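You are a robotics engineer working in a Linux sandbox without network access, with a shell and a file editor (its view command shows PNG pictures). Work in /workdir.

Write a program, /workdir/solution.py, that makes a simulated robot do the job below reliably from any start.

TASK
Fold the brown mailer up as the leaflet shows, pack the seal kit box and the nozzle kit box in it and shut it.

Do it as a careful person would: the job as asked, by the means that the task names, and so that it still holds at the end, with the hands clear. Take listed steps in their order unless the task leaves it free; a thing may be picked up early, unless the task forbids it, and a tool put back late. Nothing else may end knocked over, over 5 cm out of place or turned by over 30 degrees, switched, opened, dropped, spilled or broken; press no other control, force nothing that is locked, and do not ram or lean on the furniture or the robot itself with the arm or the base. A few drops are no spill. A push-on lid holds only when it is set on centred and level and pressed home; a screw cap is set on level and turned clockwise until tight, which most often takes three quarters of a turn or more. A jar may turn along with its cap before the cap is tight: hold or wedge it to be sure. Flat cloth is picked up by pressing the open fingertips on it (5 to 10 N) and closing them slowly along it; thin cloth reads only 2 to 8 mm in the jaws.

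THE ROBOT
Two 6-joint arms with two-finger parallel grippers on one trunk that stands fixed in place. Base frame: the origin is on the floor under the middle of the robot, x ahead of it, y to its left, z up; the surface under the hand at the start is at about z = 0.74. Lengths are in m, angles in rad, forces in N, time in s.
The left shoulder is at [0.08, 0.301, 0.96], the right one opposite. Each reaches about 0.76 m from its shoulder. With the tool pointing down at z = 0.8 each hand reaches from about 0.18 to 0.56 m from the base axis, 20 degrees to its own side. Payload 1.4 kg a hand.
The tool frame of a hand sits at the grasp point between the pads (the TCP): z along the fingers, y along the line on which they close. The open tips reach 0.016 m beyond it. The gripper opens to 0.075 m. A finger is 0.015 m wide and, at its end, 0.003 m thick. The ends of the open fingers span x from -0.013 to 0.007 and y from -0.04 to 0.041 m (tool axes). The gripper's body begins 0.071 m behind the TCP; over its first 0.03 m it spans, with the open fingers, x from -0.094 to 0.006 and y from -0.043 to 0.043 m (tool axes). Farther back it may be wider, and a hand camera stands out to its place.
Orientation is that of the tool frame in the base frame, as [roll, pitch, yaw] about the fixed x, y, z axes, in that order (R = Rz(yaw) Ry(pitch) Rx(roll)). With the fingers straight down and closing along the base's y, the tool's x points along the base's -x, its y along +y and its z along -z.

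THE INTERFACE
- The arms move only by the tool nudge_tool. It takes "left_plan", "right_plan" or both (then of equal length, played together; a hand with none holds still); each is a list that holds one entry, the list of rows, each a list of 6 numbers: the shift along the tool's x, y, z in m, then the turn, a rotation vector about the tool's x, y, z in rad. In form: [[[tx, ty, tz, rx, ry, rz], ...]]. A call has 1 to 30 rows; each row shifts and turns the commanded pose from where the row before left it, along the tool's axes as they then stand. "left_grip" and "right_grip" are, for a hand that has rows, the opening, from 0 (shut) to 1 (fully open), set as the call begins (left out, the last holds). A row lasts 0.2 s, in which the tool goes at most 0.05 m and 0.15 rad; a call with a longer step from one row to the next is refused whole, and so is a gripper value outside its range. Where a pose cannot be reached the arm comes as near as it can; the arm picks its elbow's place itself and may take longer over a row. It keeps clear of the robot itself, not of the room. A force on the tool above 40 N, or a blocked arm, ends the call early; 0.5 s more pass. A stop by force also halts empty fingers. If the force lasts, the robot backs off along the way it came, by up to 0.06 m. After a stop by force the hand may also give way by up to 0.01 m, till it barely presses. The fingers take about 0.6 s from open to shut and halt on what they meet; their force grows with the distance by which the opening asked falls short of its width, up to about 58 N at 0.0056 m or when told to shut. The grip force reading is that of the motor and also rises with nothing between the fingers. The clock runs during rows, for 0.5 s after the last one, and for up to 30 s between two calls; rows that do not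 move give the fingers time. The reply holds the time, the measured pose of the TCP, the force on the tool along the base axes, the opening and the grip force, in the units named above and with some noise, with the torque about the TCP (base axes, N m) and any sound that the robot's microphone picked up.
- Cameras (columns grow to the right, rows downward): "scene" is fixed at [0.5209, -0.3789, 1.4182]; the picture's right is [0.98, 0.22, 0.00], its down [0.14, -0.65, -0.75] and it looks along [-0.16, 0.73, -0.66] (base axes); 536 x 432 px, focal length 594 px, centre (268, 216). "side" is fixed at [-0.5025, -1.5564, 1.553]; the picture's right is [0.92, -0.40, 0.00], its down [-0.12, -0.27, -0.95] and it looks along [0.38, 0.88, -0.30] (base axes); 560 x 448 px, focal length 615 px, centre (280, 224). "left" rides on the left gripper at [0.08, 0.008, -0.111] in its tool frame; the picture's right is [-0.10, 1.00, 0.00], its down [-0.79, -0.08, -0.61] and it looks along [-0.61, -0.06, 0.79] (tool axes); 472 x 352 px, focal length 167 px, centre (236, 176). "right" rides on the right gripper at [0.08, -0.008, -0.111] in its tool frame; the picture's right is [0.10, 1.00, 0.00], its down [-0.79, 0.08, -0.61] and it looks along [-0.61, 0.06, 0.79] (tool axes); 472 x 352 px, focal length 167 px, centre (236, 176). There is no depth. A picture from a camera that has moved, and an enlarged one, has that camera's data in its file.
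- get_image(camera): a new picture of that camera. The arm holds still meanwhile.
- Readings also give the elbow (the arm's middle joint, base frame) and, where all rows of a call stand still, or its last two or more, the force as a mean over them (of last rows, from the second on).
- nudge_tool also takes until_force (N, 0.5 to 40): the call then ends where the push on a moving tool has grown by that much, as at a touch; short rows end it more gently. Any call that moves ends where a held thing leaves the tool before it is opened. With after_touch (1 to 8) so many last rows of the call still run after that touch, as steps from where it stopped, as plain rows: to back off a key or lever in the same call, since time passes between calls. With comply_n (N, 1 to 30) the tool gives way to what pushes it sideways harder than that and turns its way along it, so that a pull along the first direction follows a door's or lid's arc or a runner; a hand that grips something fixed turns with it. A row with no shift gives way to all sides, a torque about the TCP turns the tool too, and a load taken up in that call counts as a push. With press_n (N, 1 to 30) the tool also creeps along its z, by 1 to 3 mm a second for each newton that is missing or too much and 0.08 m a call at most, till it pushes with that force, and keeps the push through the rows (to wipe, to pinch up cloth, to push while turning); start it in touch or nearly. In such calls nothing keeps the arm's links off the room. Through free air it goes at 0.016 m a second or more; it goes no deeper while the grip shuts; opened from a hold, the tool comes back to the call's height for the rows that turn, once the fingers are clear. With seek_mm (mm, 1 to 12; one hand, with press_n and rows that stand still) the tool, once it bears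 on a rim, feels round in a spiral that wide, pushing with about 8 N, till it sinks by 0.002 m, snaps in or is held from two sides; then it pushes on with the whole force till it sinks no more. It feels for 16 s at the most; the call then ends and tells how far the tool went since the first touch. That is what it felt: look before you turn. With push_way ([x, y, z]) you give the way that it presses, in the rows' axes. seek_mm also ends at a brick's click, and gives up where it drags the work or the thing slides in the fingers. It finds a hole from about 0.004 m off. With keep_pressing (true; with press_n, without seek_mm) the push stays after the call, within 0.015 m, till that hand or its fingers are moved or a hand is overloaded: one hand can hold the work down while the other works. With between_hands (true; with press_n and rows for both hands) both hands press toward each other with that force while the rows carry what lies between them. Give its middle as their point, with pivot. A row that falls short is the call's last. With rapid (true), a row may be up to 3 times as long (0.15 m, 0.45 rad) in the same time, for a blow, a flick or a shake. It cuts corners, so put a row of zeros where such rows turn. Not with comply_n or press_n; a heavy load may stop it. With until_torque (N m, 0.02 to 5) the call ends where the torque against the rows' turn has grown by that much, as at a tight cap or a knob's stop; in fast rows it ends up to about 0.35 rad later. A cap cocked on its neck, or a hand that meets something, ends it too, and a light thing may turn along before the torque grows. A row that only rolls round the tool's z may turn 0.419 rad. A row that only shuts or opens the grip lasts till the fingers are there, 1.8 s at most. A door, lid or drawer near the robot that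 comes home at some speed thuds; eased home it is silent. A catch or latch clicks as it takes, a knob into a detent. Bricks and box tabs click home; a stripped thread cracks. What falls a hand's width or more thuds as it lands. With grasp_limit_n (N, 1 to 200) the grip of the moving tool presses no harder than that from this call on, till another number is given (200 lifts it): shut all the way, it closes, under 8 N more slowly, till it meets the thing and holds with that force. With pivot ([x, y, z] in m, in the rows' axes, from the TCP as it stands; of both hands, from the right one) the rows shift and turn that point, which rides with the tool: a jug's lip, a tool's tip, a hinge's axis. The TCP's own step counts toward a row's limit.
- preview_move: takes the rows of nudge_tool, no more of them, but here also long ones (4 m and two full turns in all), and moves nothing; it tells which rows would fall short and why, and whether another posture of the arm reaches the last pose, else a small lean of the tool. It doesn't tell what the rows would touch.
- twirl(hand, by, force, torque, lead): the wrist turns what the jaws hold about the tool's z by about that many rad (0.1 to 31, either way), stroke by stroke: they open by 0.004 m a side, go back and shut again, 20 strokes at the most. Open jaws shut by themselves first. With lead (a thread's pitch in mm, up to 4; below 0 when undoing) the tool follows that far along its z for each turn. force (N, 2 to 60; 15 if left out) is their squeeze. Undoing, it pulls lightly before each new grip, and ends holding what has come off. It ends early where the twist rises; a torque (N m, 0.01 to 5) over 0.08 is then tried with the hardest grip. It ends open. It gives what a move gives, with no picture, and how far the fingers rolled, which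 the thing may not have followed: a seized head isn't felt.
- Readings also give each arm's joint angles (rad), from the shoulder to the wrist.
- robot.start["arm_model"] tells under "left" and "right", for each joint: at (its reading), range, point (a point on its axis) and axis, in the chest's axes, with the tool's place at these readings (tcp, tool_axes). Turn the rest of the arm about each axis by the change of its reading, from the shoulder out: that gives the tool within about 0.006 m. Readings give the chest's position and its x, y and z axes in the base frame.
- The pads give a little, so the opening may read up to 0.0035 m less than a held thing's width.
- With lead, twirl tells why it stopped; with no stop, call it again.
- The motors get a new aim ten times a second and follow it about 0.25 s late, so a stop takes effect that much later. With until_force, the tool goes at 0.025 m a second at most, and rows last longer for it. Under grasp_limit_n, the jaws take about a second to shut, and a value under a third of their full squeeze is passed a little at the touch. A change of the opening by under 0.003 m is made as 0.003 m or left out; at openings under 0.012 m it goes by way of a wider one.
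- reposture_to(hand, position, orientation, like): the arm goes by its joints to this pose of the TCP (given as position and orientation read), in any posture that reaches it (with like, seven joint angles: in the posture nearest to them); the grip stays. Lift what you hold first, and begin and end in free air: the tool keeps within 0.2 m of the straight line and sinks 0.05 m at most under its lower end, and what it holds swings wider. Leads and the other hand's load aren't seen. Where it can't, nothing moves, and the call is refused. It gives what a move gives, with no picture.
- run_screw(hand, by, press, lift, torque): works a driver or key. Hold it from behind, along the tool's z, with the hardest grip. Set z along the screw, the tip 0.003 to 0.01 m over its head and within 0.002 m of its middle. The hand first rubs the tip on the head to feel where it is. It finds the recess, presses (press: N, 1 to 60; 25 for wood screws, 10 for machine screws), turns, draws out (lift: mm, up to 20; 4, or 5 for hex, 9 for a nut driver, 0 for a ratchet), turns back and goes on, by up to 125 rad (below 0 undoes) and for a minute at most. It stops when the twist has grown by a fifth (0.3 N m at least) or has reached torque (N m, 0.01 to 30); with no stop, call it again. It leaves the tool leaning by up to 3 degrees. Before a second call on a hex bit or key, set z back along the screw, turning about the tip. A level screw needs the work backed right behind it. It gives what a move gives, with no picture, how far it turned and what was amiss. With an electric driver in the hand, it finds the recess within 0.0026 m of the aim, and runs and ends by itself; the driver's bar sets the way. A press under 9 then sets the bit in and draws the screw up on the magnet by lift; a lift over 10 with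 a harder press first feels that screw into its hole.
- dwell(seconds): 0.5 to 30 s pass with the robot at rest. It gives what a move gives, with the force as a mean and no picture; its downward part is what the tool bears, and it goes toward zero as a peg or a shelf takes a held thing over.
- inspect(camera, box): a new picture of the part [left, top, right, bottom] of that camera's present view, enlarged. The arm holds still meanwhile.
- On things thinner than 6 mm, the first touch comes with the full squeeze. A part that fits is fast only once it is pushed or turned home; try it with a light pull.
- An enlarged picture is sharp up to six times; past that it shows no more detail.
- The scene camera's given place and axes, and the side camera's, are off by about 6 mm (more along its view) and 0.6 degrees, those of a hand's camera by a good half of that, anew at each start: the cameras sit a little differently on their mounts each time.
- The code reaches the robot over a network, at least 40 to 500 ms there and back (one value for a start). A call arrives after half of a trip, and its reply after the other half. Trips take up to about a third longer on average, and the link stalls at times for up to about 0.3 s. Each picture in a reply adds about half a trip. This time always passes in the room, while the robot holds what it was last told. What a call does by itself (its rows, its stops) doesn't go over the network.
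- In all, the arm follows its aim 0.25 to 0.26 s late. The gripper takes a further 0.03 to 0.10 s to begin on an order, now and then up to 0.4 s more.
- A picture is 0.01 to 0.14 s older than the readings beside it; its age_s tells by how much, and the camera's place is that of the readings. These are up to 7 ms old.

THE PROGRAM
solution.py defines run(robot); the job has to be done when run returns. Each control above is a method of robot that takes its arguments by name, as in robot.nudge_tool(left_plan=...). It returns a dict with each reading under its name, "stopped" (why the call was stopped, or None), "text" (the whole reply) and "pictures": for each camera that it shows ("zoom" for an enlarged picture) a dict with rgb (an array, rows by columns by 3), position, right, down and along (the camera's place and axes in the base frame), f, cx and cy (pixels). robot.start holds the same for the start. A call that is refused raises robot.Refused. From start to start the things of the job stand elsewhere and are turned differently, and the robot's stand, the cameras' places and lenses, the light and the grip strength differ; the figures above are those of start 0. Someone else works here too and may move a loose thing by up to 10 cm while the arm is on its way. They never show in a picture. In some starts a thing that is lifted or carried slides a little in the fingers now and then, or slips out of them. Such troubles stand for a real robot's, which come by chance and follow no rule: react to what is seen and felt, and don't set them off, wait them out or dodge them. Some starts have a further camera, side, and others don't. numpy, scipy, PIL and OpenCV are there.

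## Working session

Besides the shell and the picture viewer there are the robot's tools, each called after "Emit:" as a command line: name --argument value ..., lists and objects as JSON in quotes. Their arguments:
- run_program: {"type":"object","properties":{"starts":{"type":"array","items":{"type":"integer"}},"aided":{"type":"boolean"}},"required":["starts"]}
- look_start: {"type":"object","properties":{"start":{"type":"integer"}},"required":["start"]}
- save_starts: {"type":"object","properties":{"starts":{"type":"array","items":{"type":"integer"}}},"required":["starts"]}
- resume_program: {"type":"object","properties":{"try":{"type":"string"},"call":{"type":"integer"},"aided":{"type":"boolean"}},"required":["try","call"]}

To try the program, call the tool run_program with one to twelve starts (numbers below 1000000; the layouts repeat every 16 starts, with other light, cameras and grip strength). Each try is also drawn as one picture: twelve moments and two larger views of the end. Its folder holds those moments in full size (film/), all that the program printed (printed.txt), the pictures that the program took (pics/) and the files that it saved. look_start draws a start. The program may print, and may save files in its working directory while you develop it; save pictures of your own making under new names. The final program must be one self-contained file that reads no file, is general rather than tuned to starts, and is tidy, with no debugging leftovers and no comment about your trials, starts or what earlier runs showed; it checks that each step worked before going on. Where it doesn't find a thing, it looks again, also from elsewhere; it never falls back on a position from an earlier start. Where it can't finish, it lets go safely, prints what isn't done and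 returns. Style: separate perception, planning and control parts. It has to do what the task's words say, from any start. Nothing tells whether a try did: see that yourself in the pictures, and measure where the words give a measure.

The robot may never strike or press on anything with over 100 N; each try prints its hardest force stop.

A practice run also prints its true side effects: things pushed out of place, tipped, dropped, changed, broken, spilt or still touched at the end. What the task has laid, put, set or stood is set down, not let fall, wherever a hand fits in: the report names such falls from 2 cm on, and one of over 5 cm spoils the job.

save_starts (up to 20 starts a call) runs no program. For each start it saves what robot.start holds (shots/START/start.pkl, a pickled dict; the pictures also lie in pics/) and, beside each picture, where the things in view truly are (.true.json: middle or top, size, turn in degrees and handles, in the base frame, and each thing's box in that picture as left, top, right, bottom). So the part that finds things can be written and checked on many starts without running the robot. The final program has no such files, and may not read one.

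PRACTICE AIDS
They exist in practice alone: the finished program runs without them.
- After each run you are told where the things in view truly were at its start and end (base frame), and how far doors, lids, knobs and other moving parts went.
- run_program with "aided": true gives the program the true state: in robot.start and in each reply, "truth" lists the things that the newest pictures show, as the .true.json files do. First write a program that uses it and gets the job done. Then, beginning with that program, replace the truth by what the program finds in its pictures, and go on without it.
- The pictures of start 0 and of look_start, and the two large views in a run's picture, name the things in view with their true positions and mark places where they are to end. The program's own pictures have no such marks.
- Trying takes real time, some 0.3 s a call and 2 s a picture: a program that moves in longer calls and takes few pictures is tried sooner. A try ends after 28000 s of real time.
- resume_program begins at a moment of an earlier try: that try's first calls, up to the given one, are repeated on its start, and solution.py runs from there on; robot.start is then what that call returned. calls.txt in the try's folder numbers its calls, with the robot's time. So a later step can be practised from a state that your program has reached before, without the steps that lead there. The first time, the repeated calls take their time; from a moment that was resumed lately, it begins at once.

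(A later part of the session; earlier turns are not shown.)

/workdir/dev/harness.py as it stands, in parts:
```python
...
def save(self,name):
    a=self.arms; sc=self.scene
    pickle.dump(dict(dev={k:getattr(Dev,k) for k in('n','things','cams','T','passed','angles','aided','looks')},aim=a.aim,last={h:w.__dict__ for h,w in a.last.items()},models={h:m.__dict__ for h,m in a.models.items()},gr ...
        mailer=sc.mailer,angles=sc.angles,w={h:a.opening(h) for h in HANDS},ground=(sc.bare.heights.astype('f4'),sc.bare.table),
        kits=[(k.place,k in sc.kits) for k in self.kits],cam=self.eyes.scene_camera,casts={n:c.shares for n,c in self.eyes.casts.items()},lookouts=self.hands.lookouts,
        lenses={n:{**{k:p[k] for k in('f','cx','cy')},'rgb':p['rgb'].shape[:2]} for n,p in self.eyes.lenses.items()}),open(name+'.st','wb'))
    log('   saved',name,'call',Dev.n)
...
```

```bash
cd /workdir; ls runs | tail -14; for d in runs/104_*; do echo "== $d"; grep -E "FINISHED|END|not done|Not done" $d/log.txt | tail -3 | cut -c1-250; done
```

```text
102_start86
103_start86
104_start100
104_start101
104_start102
104_start103
104_start104
104_start107
104_start109
104_start110
104_start111
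104_start96
104_start97
104_start98
== runs/104_start100
== runs/104_start101
FINISHED
END front=89 tuck=88 lfe=89 rbe=90
== runs/104_start102
FINISHED
END lfe=89 rt=94
== runs/104_start103
FINISHED
END lfe=89
== runs/104_start104
FINISHED
END lfe=89 lbe=90 lw=94 lo=90 lt=93 li=86
== runs/104_start107
FINISHED
END rfe=90 ro=90 rt=90 ri=89
== runs/104_start109
FINISHED
END lfe=89 lt=92 rbe=90 rt=93
== runs/104_start110
FINISHED
END lfe=89 lbe=90 lw=90 lo=90 lt=93 li=87 rbe=90 ro=90 rt=93
== runs/104_start111
FINISHED
END lfe=89 lt=91
== runs/104_start96
FINISHED
END
== runs/104_start97
FINISHED
END lbe=90 lw=89 lo=90 lt=92 li=87 rfe=90 rt=88
== runs/104_start98
```

```bash
cd /workdir; cat lg.sh; wc -l p/*.py; ./lg.sh runs/104_start98 220 | tail -60
```

```text
#!/bin/bash
# lg.sh RUNDIR [width] [k]: the log, one line a step (k: with the kit fits)
F="saved\|residuals\|fit_kit"; [ -n "$3" ] && F="saved\|residuals"
grep -v "$F" $1/log.txt | awk '/^ /{printf " |%s",$0; next}{printf "\n%s",$0}' | sed -E "s/ +/ /g; s/array\(//g; s/['\{\}\)]//g; s/\[ /[/g; s/ \]/]/g; s/\.([] ,])/\1/g; s/\(the readings are from[^|]*//g; s/ look[0-9]+ \[([0-9]+)\] t=[0-9]+/ @\1/g; s/ ERR \[[^]]*\]//g" | cut -c1-${2:-420}; echo
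   176 p/a_base.py
   130 p/b_arm.py
    93 p/c_mailer.py
    64 p/d_calib.py
   447 p/e_see.py
   486 p/f_plan.py
   818 p/g_strokes.py
   231 p/h_control.py
   366 p/i_hands.py
   299 p/j_job.py
  3110 total

blank [292.5 222.5 -174] 0.73 [scene, left] | sight right failed 102 0.6 | sight right failed 11 0.04 | sight right failed 32 0.26 | sight right failed 26 0.14 | sight right failed 110 0.54 | sight right failed 21 0.1 | 
blank [292.5 222.5 -174] 0.84 [scene, left] | sight left failed 21 0.14 | sight left failed 24 0.12 | sight right failed 150 0.59 | sight right failed 9 0.05 | sight right failed 10 0.1 | sight right failed 120 0.61 | si
blank [292.5 222.5 -174] 0.84 [scene, left] | sight left failed 26 0.18 | sight left failed 16 0.11 | sight right failed 111 0.47 | sight right failed 10 0.05 | sight right failed 9 0.04 | sight right failed 86 0.44 | si
blank [292.5 222.5 -174] 0.84 [scene, left] | sight left failed 24 0.16 | sight left failed 21 0.14 | sight right failed 126 0.51 | sight right failed 10 0.05 | sight right failed 16 0.06 | sight right failed 167 0.74 | 
ABORT the flat mailer is not in sight
took 366.89
```

```bash
cd /workdir; cat runs/104_start98/log.txt | cut -c1-200 | head -60; ls runs/104_start98 runs/104_start98/pics | head -60; cat p/d_calib.py; sed -n 1,150p p/j_job.py
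```

```text
blank [ 292.5  222.5 -174. ] 0.73 ['scene', 'left']
  sight right failed 102 0.6
  sight right failed 11 0.04
  sight right failed 32 0.26
  sight right failed 26 0.14
  sight right failed 110 0.54
  sight right failed 21 0.1
  sight right failed 54 0.27
residuals [1.2 0.9 1.3 1.2 1.9 1.5 0.8 2.8 1.4] [0.1] 1
blank [ 292.5  222.5 -174. ] 0.84 ['scene', 'left']
  sight left failed 21 0.14
  sight left failed 24 0.12
  sight right failed 150 0.59
  sight right failed 9 0.05
  sight right failed 10 0.1
  sight right failed 120 0.61
  sight right failed 44 0.23
  sight right failed 50 0.31
  sight right failed 74 0.36
  sight right failed 34 0.17
residuals [1.1 0.8 1.9 1.2 1.3 2.4 0.9] [] 1
blank [ 292.5  222.5 -174. ] 0.84 ['scene', 'left']
  sight left failed 26 0.18
  sight left failed 16 0.11
  sight right failed 111 0.47
  sight right failed 10 0.05
  sight right failed 9 0.04
  sight right failed 86 0.44
  sight right failed 4 0.04
  sight right failed 14 0.07
  sight right failed 95 0.42
  sight right failed 66 0.27
residuals [1.1 0.9 1.7 1.3 1.1 2.3 0.9] [] 1
blank [ 292.5  222.5 -174. ] 0.84 ['scene', 'left']
  sight left failed 24 0.16
  sight left failed 21 0.14
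  sight right failed 126 0.51
  sight right failed 10 0.05
  sight right failed 16 0.06
  sight right failed 167 0.74
  sight right failed 48 0.29
  sight right failed 9 0.05
  sight right failed 75 0.48
  sight right failed 28 0.14
residuals [1.  0.9 1.7 1.  1.4 2.2 0.9] [] 1
ABORT the flat mailer is not in sight
took 366.89
runs/104_start98:
calls.txt
film
film.png
log.txt
pics
printed.txt
solution.py

runs/104_start98/pics:
000_left.json
000_left.png
000_right.json
000_right.png
000_scene.json
000_scene.png
000_side.json
000_side.png
001_scene.json
001_scene.png
002_left.json
002_left.png
003_right.json
003_right.png
007_left.json
007_left.png
010_zoom.json
010_zoom.png
012_zoom.json
012_zoom.png
013_left.json
013_left.png
016_left.json
016_left.png
018_zoom.json
018_zoom.png
021_zoom.json
021_zoom.png
022_left.json
022_left.png
024_left.json
024_left.png
028_right.json
028_right.png
032_zoom.json
032_zoom.png
034_zoom.json
034_zoom.png
035_right.json
035_right.png
041_zoom.json
041_zoom.png
044_zoom.json
044_zoom.png
046_zoom.json
046_zoom.png
047_right.json
047_right.png
050_zoom.json
050_zoom.png
# ======================================================================================
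# Perception: where the hands truly are
# ======================================================================================

class ArmModel:
    """Maps an arm's readings to the true pose of its hand and camera, and true poses to commands.

    Parameters: joint offsets (6), shift (3) and tilt (2) of the shoulder, link lengths (2), sag per load (4),
    play in the wrist (2), shift (3) and turn (3) of the camera on its mount.
    """
    USUAL = np.r_[[0] * 10, -.012, -1.7, -2, .0005, 0, .004, .003, .002, .001, [0] * 6]
    SPREAD = np.r_[[.05] * 6, [12] * 3, [.015] * 2, 2, 2, .001, .001, .003, .004, .0015, .0015, [4] * 3, [.006] * 3]

    def __init__(self, hand, mount):
        self.hand, self.mount, self.values = hand, mount, self.USUAL.copy()
        self.sightings, self.misfits = [], []

    def tool(self, q, values=None, load=None):
        v = self.values if values is None else values
        load = gravity_torque(self.hand, q) if load is None else load
        q = q + v[:6]
        q[..., 1:5] += v[13:17] * (load[..., 1:5] - (7, 5, 0, 0))
        q[..., 3:5] += v[17:19] * np.tanh(load[..., 3:5] / .03)
        base = pose(SHOULDER[self.hand] + v[6:9]) @ rotation(X, v[9]) @ rotation(Y, v[10]) @ pose(-SHOULDER[self.hand])
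        return base @ links(self.hand, q, v[11:13])[3]

    def camera(self, q, values=None, load=None):
        v = self.values if values is None else values
        return self.tool(q, v, load) @ pose(v[19:22]) @ self.mount @ from_rotvec(v[22:25])

    def command(self, target):
        """The joint readings at which the hand is truly at this pose."""
        aim = target
        for _ in range(4):
            q = solve(self.hand, aim)
            aim = forward(self.hand, q) @ inverse(self.tool(q)) @ target
        return solve(self.hand, aim)

    def fit(self, sightings):
        """Fits the parameters to the sightings: pairs of joint readings and the camera's true pose."""
        self.sightings, self.misfits = sightings, []
        if not sightings:
            return
        q, cameras = map(np.array, zip(*sightings))
        load = np.array([gravity_torque(self.hand, joints) for joints in q])

        def misses(steps):
            change = self.mount @ inverse(cameras) @ self.camera(q, self.USUAL + steps * self.SPREAD, load) @ inverse(self.mount)
            return np.r_[np.c_[place_of(change), 200 * to_rotvec(change)].ravel() / .7, steps]

        result = least_squares(misses, (self.values - self.USUAL) / self.SPREAD, loss="soft_l1", f_scale=3)
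        self.values = self.USUAL + result.x * self.SPREAD
        self.misfits = np.linalg.norm(.7 * result.fun[:6 * len(q)].reshape(-1, 6), axis=1)
        if len(q) > 4 and self.misfits.max() > 7:
            self.fit([sighting for sighting, misfit in zip(sightings, self.misfits) if misfit < self.misfits.max()])


def frame_error(models):
    """The shift and turn on the table that bring the fitted shoulders back to their known places."""
    left, right = (SHOULDER[hand] + models[hand].values[6:9] * (1, 1, 0) for hand in HANDS)
    middle = (SHOULDER["left"] + SHOULDER["right"]) / 2
    return pose(middle) @ rotation(Z, np.arctan2(*(left - right)[:2])) @ pose(-(left + right) / 2)


# ======================================================================================
# The job
# ======================================================================================

def stages(kits):
    """The steps in their order, in groups that can be made without moving the mailer."""
    seal, nozzle = kits
    ears = [Ear(name + " ear") for name in ("left back", "right back", "right front", "left front")]
    return [[Roll("front", WALL_HEIGHT, (-60, -40, 40, 60))],
            [Roll("tuck", TUCK_END - TUCK_Y, (-35, 0, 35)), Hoist(), Crease("front"), Crease("back")],
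            ears + [Rock("left"), Rock("right"), Stand(), Wrap("left"), Seat("left"), Wrap("right"), Seat("right")],
            [Drag(seal)], [Pack(seal, 0)], [Drag(nozzle)], [Pack(nozzle, seal.size[2])],
            [Wing("left wing"), Wing("right wing")], [Tuck(), Shut()]]


class Job:
    ATTEMPTS = 12

    def __init__(self, robot):
        self.arms = Arms(robot)
        self.eyes, self.kits = Eyes(self.arms), kit_boxes()
        self.scene = Scene(None, dict.fromkeys(CREASES, 0.0), None)
        self.hands = Hands(self.arms, self.eyes, self.scene)
        self.placed, self.lies_flat = None, True        # where the mailer was put for the work in hand, and whether it lies well
        self.to_do = [step.name for stage in stages(self.kits) for step in stage]

    def sight(self, hand):
        """Looks at the flat blank to learn where a hand truly is. Gives the view, if it served."""
        model = self.arms.models[hand]
        view = self.eyes.view(hand, self.scene.points(), (15, 4) if len(model.sightings) < 3 else (8, 1.5))
        if not locate_camera(view, self.scene.mailer):
            log('  sight', hand, 'failed', locate_camera.fit.count, locate_camera.fit.agreement)  #D
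            return []
        self.arms.calibrate(hand, model.sightings + [(self.arms.joints(hand), view.camera)])
        return [view]

    def find_blank(self):
        """Finds the flat blank from where the cameras are, and makes a first, wary map of the table."""
        arms, eyes, scene = self.arms, self.eyes, self.scene
        views = {name: eyes.view(name, None, (15, 4) if name in HANDS else (10, 1.5)) for name in ("scene",) + HANDS}
        blank, score = find_blank([views["scene"]])
        if score < .6:
            blank, score = find_blank(views.values())
        located = [name for name, view in views.items() if locate_camera(view, blank)]
        eyes.scene_camera = views["scene"].camera
        for hand in HANDS:
            arms.calibrate(hand, [(arms.joints(hand), views[hand].camera)] if hand in located else [])
        rough = Ground.around(*bare_table(views.values(), blank, [], Ground.CELL))
        under_arms = np.any([Ground.within(np.vstack(arms.points(hand)), 40) for hand in HANDS], 0)
        scene.mailer, scene.bare = blank, Ground(np.clip(rough.heights, 35, np.where(under_arms, 110, 300)), rough.table)
        log('blank', xyw(blank), score, located)  #D
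        return bool(located)

    def calibrate(self):
        """Looks at the blank from all round with each hand. Gives the views if they agree with each other."""
        arms, eyes, scene, views = self.arms, self.eyes, self.scene, []
        for hand in HANDS:
            self.hands.park(OTHER[hand])
            for number, tool in enumerate(survey_poses(hand, arms.models[hand].mount, self.hands.router(hand), scene.mailer, 7)):
                try:
                    arms.travel(hand, tool, FULL_OPENING, scene)
                except Trouble:
                    continue
                views += self.sight(hand) + ([eyes.view(hand)] if number % 3 == 2 else [])
        self.hands.park_both()
        close, last = eyes.view("scene", scene.points(), (10, 1.5)), self.sight("left") + self.sight("right")
        log('residuals', *[model.misfits for model in arms.models.values()], len(last))  #D
        steady = all(len(model.misfits) > 5 and np.median(model.misfits) < 2.5 for model in arms.models.values())
        if not (steady and last and locate_camera(close, scene.mailer)):
            return None
        eyes.scene_camera = close.camera
        return views + self.views()

    def survey(self):
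        """Finds the flat blank, calibrates the cameras and the arms on it, finds the kit boxes and maps the table."""
        arms, eyes, scene = self.arms, self.eyes, self.scene
        for _ in range(4):
            views = self.find_blank() and self.calibrate()
            if views:
                break
            self.hands.park_both()
        else:
            raise Trouble("the flat mailer is not in sight")
        change = frame_error(arms.models)
        eyes.scene_camera, scene.mailer = change @ eyes.scene_camera, change @ scene.mailer
        for view in views:
            view.camera = change @ view.camera
        for hand, model in arms.models.items():
            arms.calibrate(hand, [(q, change @ camera) for q, camera in model.sightings])
        for hand in HANDS:
            scene.bare = Ground.around(*bare_table(views, scene.mailer, [], Ground.CELL))
            with suppress(Trouble):
                views += self.views_round(hand, on_table(300, scene.mailer[1, 3] - MIRROR[hand] * 400, 180), 4)
        self.hands.park_both()
        for kit in self.kits:
            self.find_kit(kit, views)
        dump(views, blank=scene.mailer, kits=[kit.place for kit in self.kits])  #D
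        scene.bare, scene.kits = Ground.around(*bare_table(views, scene.mailer, self.kits, Ground.CELL)), list(self.kits)

    def views(self, points=None):
        return [self.eyes.view(name, points) for name in ("scene",) + HANDS]

    def close_views(self, kit, place):
        points = apply(place, kit.corners * 1.4)
        return [self.eyes.view(name, points) for name in self.eyes.facing(points)]

    def spot(self, kit, place, views=None):
        """Looks closely for a kit box near this pose. Tells whether it is there."""
        views = views or self.close_views(kit, place)
        found = fit_kit(kit, views, place)
        dump(views, kit=kit.name, place=place, found=found)  #D
        kit.place = kit.place if found is None else found
        return found is not None

    def views_round(self, hand, place, count):
        """Pictures of the table round a place, from one pose of a hand after another."""
        self.hands.park(OTHER[hand])
        for tool in survey_poses(hand, self.arms.models[hand].mount, self.hands.router(hand), place, count):
            self.arms.travel(hand, tool, FULL_OPENING, self.scene)
            yield self.eyes.view(hand)

    def find_kit(self, kit, views):
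        """Finds a kit box on the table, in these pictures or else from elsewhere."""
        def found(views):
            return any(self.spot(kit, place) for place in kit_candidates(kit, views))

        if found(views):
            return
        place = self.scene.mailer if kit.place is None else kit.place
        for hand in sorted(HANDS, key=lambda hand: np.linalg.norm(SHOULDER[hand] - place_of(place))):
            with suppress(Trouble):
                if any(found([view, self.eyes.view("scene")]) for view in self.views_round(hand, place, 3)):
                    return
        raise Trouble(f"the {kit.name} is not in sight")

    def find_mailer(self, guesses, loose, slope):
        """Finds how the mailer lies and how far its creases are bent, near these guesses or else farther off and from elsewhere.

        A mailer that shows only roughly from everywhere is taken to have come to rest on something.
        """
        scene, fits = self.scene, []
        for attempt, slope in enumerate((slope, slope, 48, 27, 40)):
            self.hands.park_both(slope)
            views = self.views(np.vstack([apply(mailer, card_points(angles)) for mailer, angles in guesses[:2]]))
            fit, shapes = fit_mailer(views, guesses, loose), [angles for _, angles in guesses]
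            report(self, views, guesses, loose, fit)  #D
            self.lies_flat = fit.agreement > (.78 if attempt else .88) and fit.count > 120
            if self.lies_flat:
                break
            fits.append(fit)
```

```bash
cd /workdir; sed -n 150,300p p/j_job.py; grep -n "def locate_camera" -A32 p/e_see.py; grep -n "def survey_poses" -A30 p/f_plan.py; python3 - <<'E'
from PIL import Image
import glob
fs=['000_scene','001_scene','002_left','003_right','028_right','032_zoom','034_zoom','035_right','041_zoom','044_zoom','046_zoom','047_right']
W=Image.new('RGB',(4*480,3*380))
for i,f in enumerate(fs):
    im=Image.open(f'runs/104_start98/pics/{f}.png').convert('RGB'); im.thumbnail((480,380)); W.paste(im,(i%4*480,i//4*380))
W.save('w/a.png')
E
```

```text
            fits.append(fit)
            if fit.agreement < .6:
                views = self.views()
                fit = max((fit_mailer(views, [(place, angles) for angles in shapes], loose) for place in search_mailer(views, shapes[0], scene.mailer)),
                          key=lambda fit: fit.agreement)
            scene.mailer, guesses = fit.mailer, [(fit.mailer, angles) for angles in shapes + [fit.angles]]
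            loose = [name for name in CREASES if name in loose or attempt and name in unlocked(fit.angles)]
        else:
            fit = max(fits, key=lambda fit: round(fit.agreement, 1) * (fit.count > 120))
            log('   ASKEW', fit.agreement)  #D
            if fit.agreement < .6 or fit.count <= 120:
                raise Trouble("the mailer is not in sight")
        scene.mailer, scene.angles = fit.mailer, fit.angles | dict.fromkeys(locked(fit.angles), 90.0)

    def look(self, step, before):
        """Finds what has come of a step that was begun with the mailer at `before`."""
        scene, states = self.scene, [step.angles, *step.options[0].states, {**step.angles, **step.outcome()}]
        if isinstance(step, (Wrap, Seat)) and self.arms.clicks:
            heard = dict.fromkeys((step.side + " top", step.side + " inner"), 90.0)
            scene.angles, *states = (state | heard for state in (scene.angles, *states))
        guesses = [(scene.mailer, scene.angles)] + [(before @ state.get("place", np.eye(4)), state) for state in states]
        self.find_mailer(guesses, [name for name in CREASES if np.ptp([state[name] for state in states]) > 10], step.SLOPE)
        if isinstance(step, (Drag, Pack)) and not self.spot(step.kit, step.kit.place):
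            self.find_kit(step.kit, self.views())
        if isinstance(step, Pack) and step.kit.lies_in(scene.mailer):
            scene.kits.remove(step.kit)
        views = [self.eyes.view("scene")] if scene.kits else []
        for kit in scene.kits:
            if kit_gone(kit, views) and not self.spot(kit, kit.place):
                self.find_kit(kit, self.views())
                log('   kit moved', kit.name, xyw(kit.place))  #D

    def check(self, hand, kit=None):
        """With a hand poised, makes sure that the mailer, or else this kit box, is where it was when the step was planned."""
        scene = self.scene
        if kit:
            planned, views = kit.place, self.close_views(kit, kit.place)
            seen = self.spot(kit, planned, views)
            if max(np.divide(apart(planned, kit.place), (20, 15))) > 1 or not seen and kit_gone(kit, views):
                raise Trouble(f"the {kit.name} has been moved")
            return
        views = [self.eyes.view(name, scene.points()) for name in ("scene", OTHER[hand])]
        fit = CardFit(views, scene.mailer, scene.angles, (20, 5)).refine((8, 5, 4, 3))
        if fit.agreement < .85 or carry_length(fit.mailer, scene.mailer) > 3: log('   check', fit.agreement, fit.count, xyw(inverse(scene.mailer) @ fit.mailer))  #D
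        if carry_length(fit.mailer, scene.mailer) > 7 if fit.agreement > .6 else mailer_gone(scene.mailer, scene.angles, views):
            dump(views, guesses=[(scene.mailer, scene.angles)], loose=[])  #D
            raise Trouble("the mailer has been moved")

    def attempt(self, step, choice):
        """Makes a step and looks at what came of it. Tells whether it went as planned."""
        log('STEP', step.name, choice.hand, f'{choice.cost:.1f}', *[f'{k}={np.round(v, 1)}' for k, v in choice.notes.items() if np.ndim(v) < 2])  #D
        before = self.scene.mailer
        try:
            self.hands.make(step, choice, self.check)
            made = True
        except Trouble as trouble:
            print(f"{step.name}: {trouble}")
            log('TROUBLE', trouble); self.hands.note('trouble')  #D
            self.hands.let_go()
            made = False
        self.scene.failures += [(hand, before @ strokes.tools[0, 0])
                                for hand, strokes in ((choice.hand, choice.stroke), (OTHER[choice.hand], choice.hold)) if strokes and not made]
        self.look(step, before)
        return made

    def move_mailer(self, goal):
        """Slides the mailer to a place, with a new grip as often as it takes."""
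        scene = self.scene
        if goal is not scene.mailer: log('MOVE', xyw(scene.mailer), xyw(goal))  #D
        for _ in range(8):
            way = find_slide(scene, goal) if carry_length(scene.mailer, goal) > 14 else None
            if way is None:
                return
            kinds = ([Lead] if has_handle(scene) else []) + ([] if locked(scene.angles) else [Shove])
            leads = (kind(inverse(scene.mailer) @ way[:count], angles=dict(scene.angles)) for kind in kinds for count in (15, 12, 9, 6, 4))
            lead, choice = next(((lead, choice) for lead in leads if (choice := lead.choose(scene)) and choice.cost < 4), (None, None))
            if not lead:
                raise Trouble("no arm can move the mailer")
            self.attempt(lead, choice)

    def make_room(self, steps, stay):
        """Moves the mailer to where as many as possible of these steps can be made."""
        steps = in_turn(steps, dict(self.scene.angles))
        for count, tightest in sorted({(len(steps), 1), ((len(steps) + 1) // 2, 1), (1, 1)}, reverse=True) + [(1, 1.25), (1, 1.5)]:
            place = find_place(steps[:count], self.scene, stay, tightest)
            if place is not None:
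                return self.move_mailer(place)
        raise Trouble("there is no room for it")

    def prepare(self, steps, review):
        """The first of these steps, planned for the mailer as it is, and the way to make it.

        The mailer's place is reviewed if asked, if the step cannot be made there, or if the mailer has strayed from it.
        """
        def plan():
            step = replace(steps[0], angles=dict(self.scene.angles))
            return step, step.choose(self.scene) if self.lies_flat else None

        step, choice = plan()
        if choice and not review and carry_length(self.placed, self.scene.mailer) < 25:
            return step, choice
        try:
            self.make_room(steps, stay=bool(choice))
        except Trouble as trouble:
            print(f"{steps[0].name}: {trouble}")
            log('TROUBLE', trouble)  #D
            self.find_mailer([(self.scene.mailer, self.scene.angles)], unlocked(self.scene.angles), Step.SLOPE)
        self.placed, self.lies_flat = self.scene.mailer, True
        return plan()

    def see_to(self, steps):
        """Makes the first of these steps, as often as it takes till it is seen to be done."""
        scene, step = self.scene, steps[0]
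        made, scene.failures, self.arms.effort = step.SHOWS, [], 1.0
        for attempt in itertools.count():
            if made and step.done(scene):
                return
            if attempt == self.ATTEMPTS:
                raise Trouble(f"{step.name} did not work")
            earlier = next((earlier for earlier in step.needs() if not earlier.done(scene)), None)
            if earlier:
                self.see_to([earlier])
                self.placed = None
                continue
            step, choice = self.prepare(steps, review=self.placed is None or attempt % 3 == 2)
            if choice:
                made = self.attempt(step, choice) or step.SHOWS

    def work(self, stage):
        self.placed = None
        for number, step in enumerate(stage):
            self.see_to(stage[number:])
            self.to_do.pop(0)
            self.passed(step)  #D


def run(robot):
    job = Job(robot)
    try:
        job.survey()
        for stage in stages(job.kits):
            job.work(stage)
        print("The mailer is folded, packed and shut.")
    except Exception as trouble:
        print(f"Stopped: {trouble}. Not done: {', '.join(job.to_do)}.")
        with suppress(Exception):
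            job.hands.let_go()
            job.hands.park_both()


328:def locate_camera(view, blank):
329-    """Corrects the pose of a view's camera by the flat blank. Tells whether the picture allowed that."""
330-    fit = CardFit([view], blank, {})
331-    for span in (2, .6):
332-        for index in range(fit.SHAPE + 3, fit.SHAPE + 6):
333-            fit.scan(index, fit.values[index] + fit.spreads[index] * np.linspace(-span, span, 13), fit.overlap)
334-    fit.refine((16, 12, 8, 6, 4, 3, 3))
335-    locate_camera.fit = fit  #D
336-    if fit.count < 90 or fit.agreement < .75:
337-        return False
338-    view.camera = fit.cameras(fit.values)[0]
339-    return True
340-
341-
342-# ======================================================================================
343-# Perception: the kit boxes and whatever else is on the table
344-# ======================================================================================
345-
346-@dataclass(eq=False)
347-class Kit:
348-    """A box to be packed. Its frame lies in the middle of its bottom, x along its length."""
349-    name: str
350-    size: tuple
351-    colour: callable        # tells which pixels of a view have the box's colour
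352-    place: np.ndarray = None
353-
354-    @property
355-    def corners(self):
356-        length, width, height = self.size
357-        return block((-length / 2, -width / 2, 0), (length / 2, width / 2, height))
358-
359-    @property
360-    def outline(self):
455:def survey_poses(hand, mount, router, blank, count):
456-    """Poses, as unlike each other as can be, from which a hand's camera sees much of the flat blank."""
457-    outline = apply(blank, OUTLINES[1:].reshape(-1, 3)[::3])
458-    middle = (outline.mean(0) * 2 + (380, 0, TABLE_Z)) / 3
459-    tools = free_poses(hand, (250, middle[1] - 230, TABLE_Z + 75), middle + (170, 230, 190), 50, 12000)
460-    tools = tools[np.argsort(-in_sight(tools @ mount, outline) + np.linalg.norm(place_of(tools) - middle, axis=1) / 1500)[:len(tools) // 5]]
461-    tools = tools[router.clearance(solve(hand, tools)) > 23]
462-    if len(tools) < count:
463-        raise Trouble(f"the {hand} hand cannot look at the blank")
464-    q, chosen = solve(hand, tools) * (2.5, 1.5, 1.2, 1.2, 1.2, .7), [0]
465-    while len(chosen) < count:
466-        chosen.append(np.linalg.norm(q[:, None] - q[chosen], axis=-1).min(1).argmax())
467-    return tools[sorted(chosen, key=lambda number: q[number, 5])]
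468-
469-
470-def lookout(hand, mount, router, target, watcher, slope):
471-    """A pose at its own side from which a hand's camera looks down on these points without hiding them from the watcher."""
472-    middle, height = (target.min(0) + target.max(0)) / 2, TABLE_Z + np.interp(slope, (15, 36), (40, 110))
473-    aside = middle[1] - MIRROR[hand] * 440
474-    tools = free_poses(hand, (210, aside - 110, height), (480, aside + 110, height + 130), 40, 12000)
475-    eyes = place_of(tools @ mount) - middle
476-    cost = (6 * (1 - in_sight(tools @ mount, target[::len(target) // 30 + 1])) + ((np.linalg.norm(eyes, axis=1) - 480) / 120) ** 2 +
477-            ((np.degrees(np.arcsin(unit(eyes)[:, 2])) - slope) / (.4 * slope)) ** 2 + 2 * (1 + tools[:, 2, 2]) + (solve(hand, tools)[:, 5] / 2) ** 2)
478-    tools, cost = tools[np.argsort(cost)[:250]], np.sort(cost)[:250]
479-    q, target = solve(hand, tools), target[::len(target) // 60 + 1]
480-    sight_lines = np.linspace(target, target + 520 * unit(watcher - target), 14).reshape(-1, 3)
481-    cost += np.where(router.clearance(q) > 23, 0, np.inf) + 4 * (parts_distance(arm_parts(hand, q, FULL_OPENING), sight_lines) < 12)
482-    if not np.isfinite(cost).any():
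483-        raise Trouble(f"the {hand} arm has no place to wait")
484-    return tools[cost.argmin()]
485-
```

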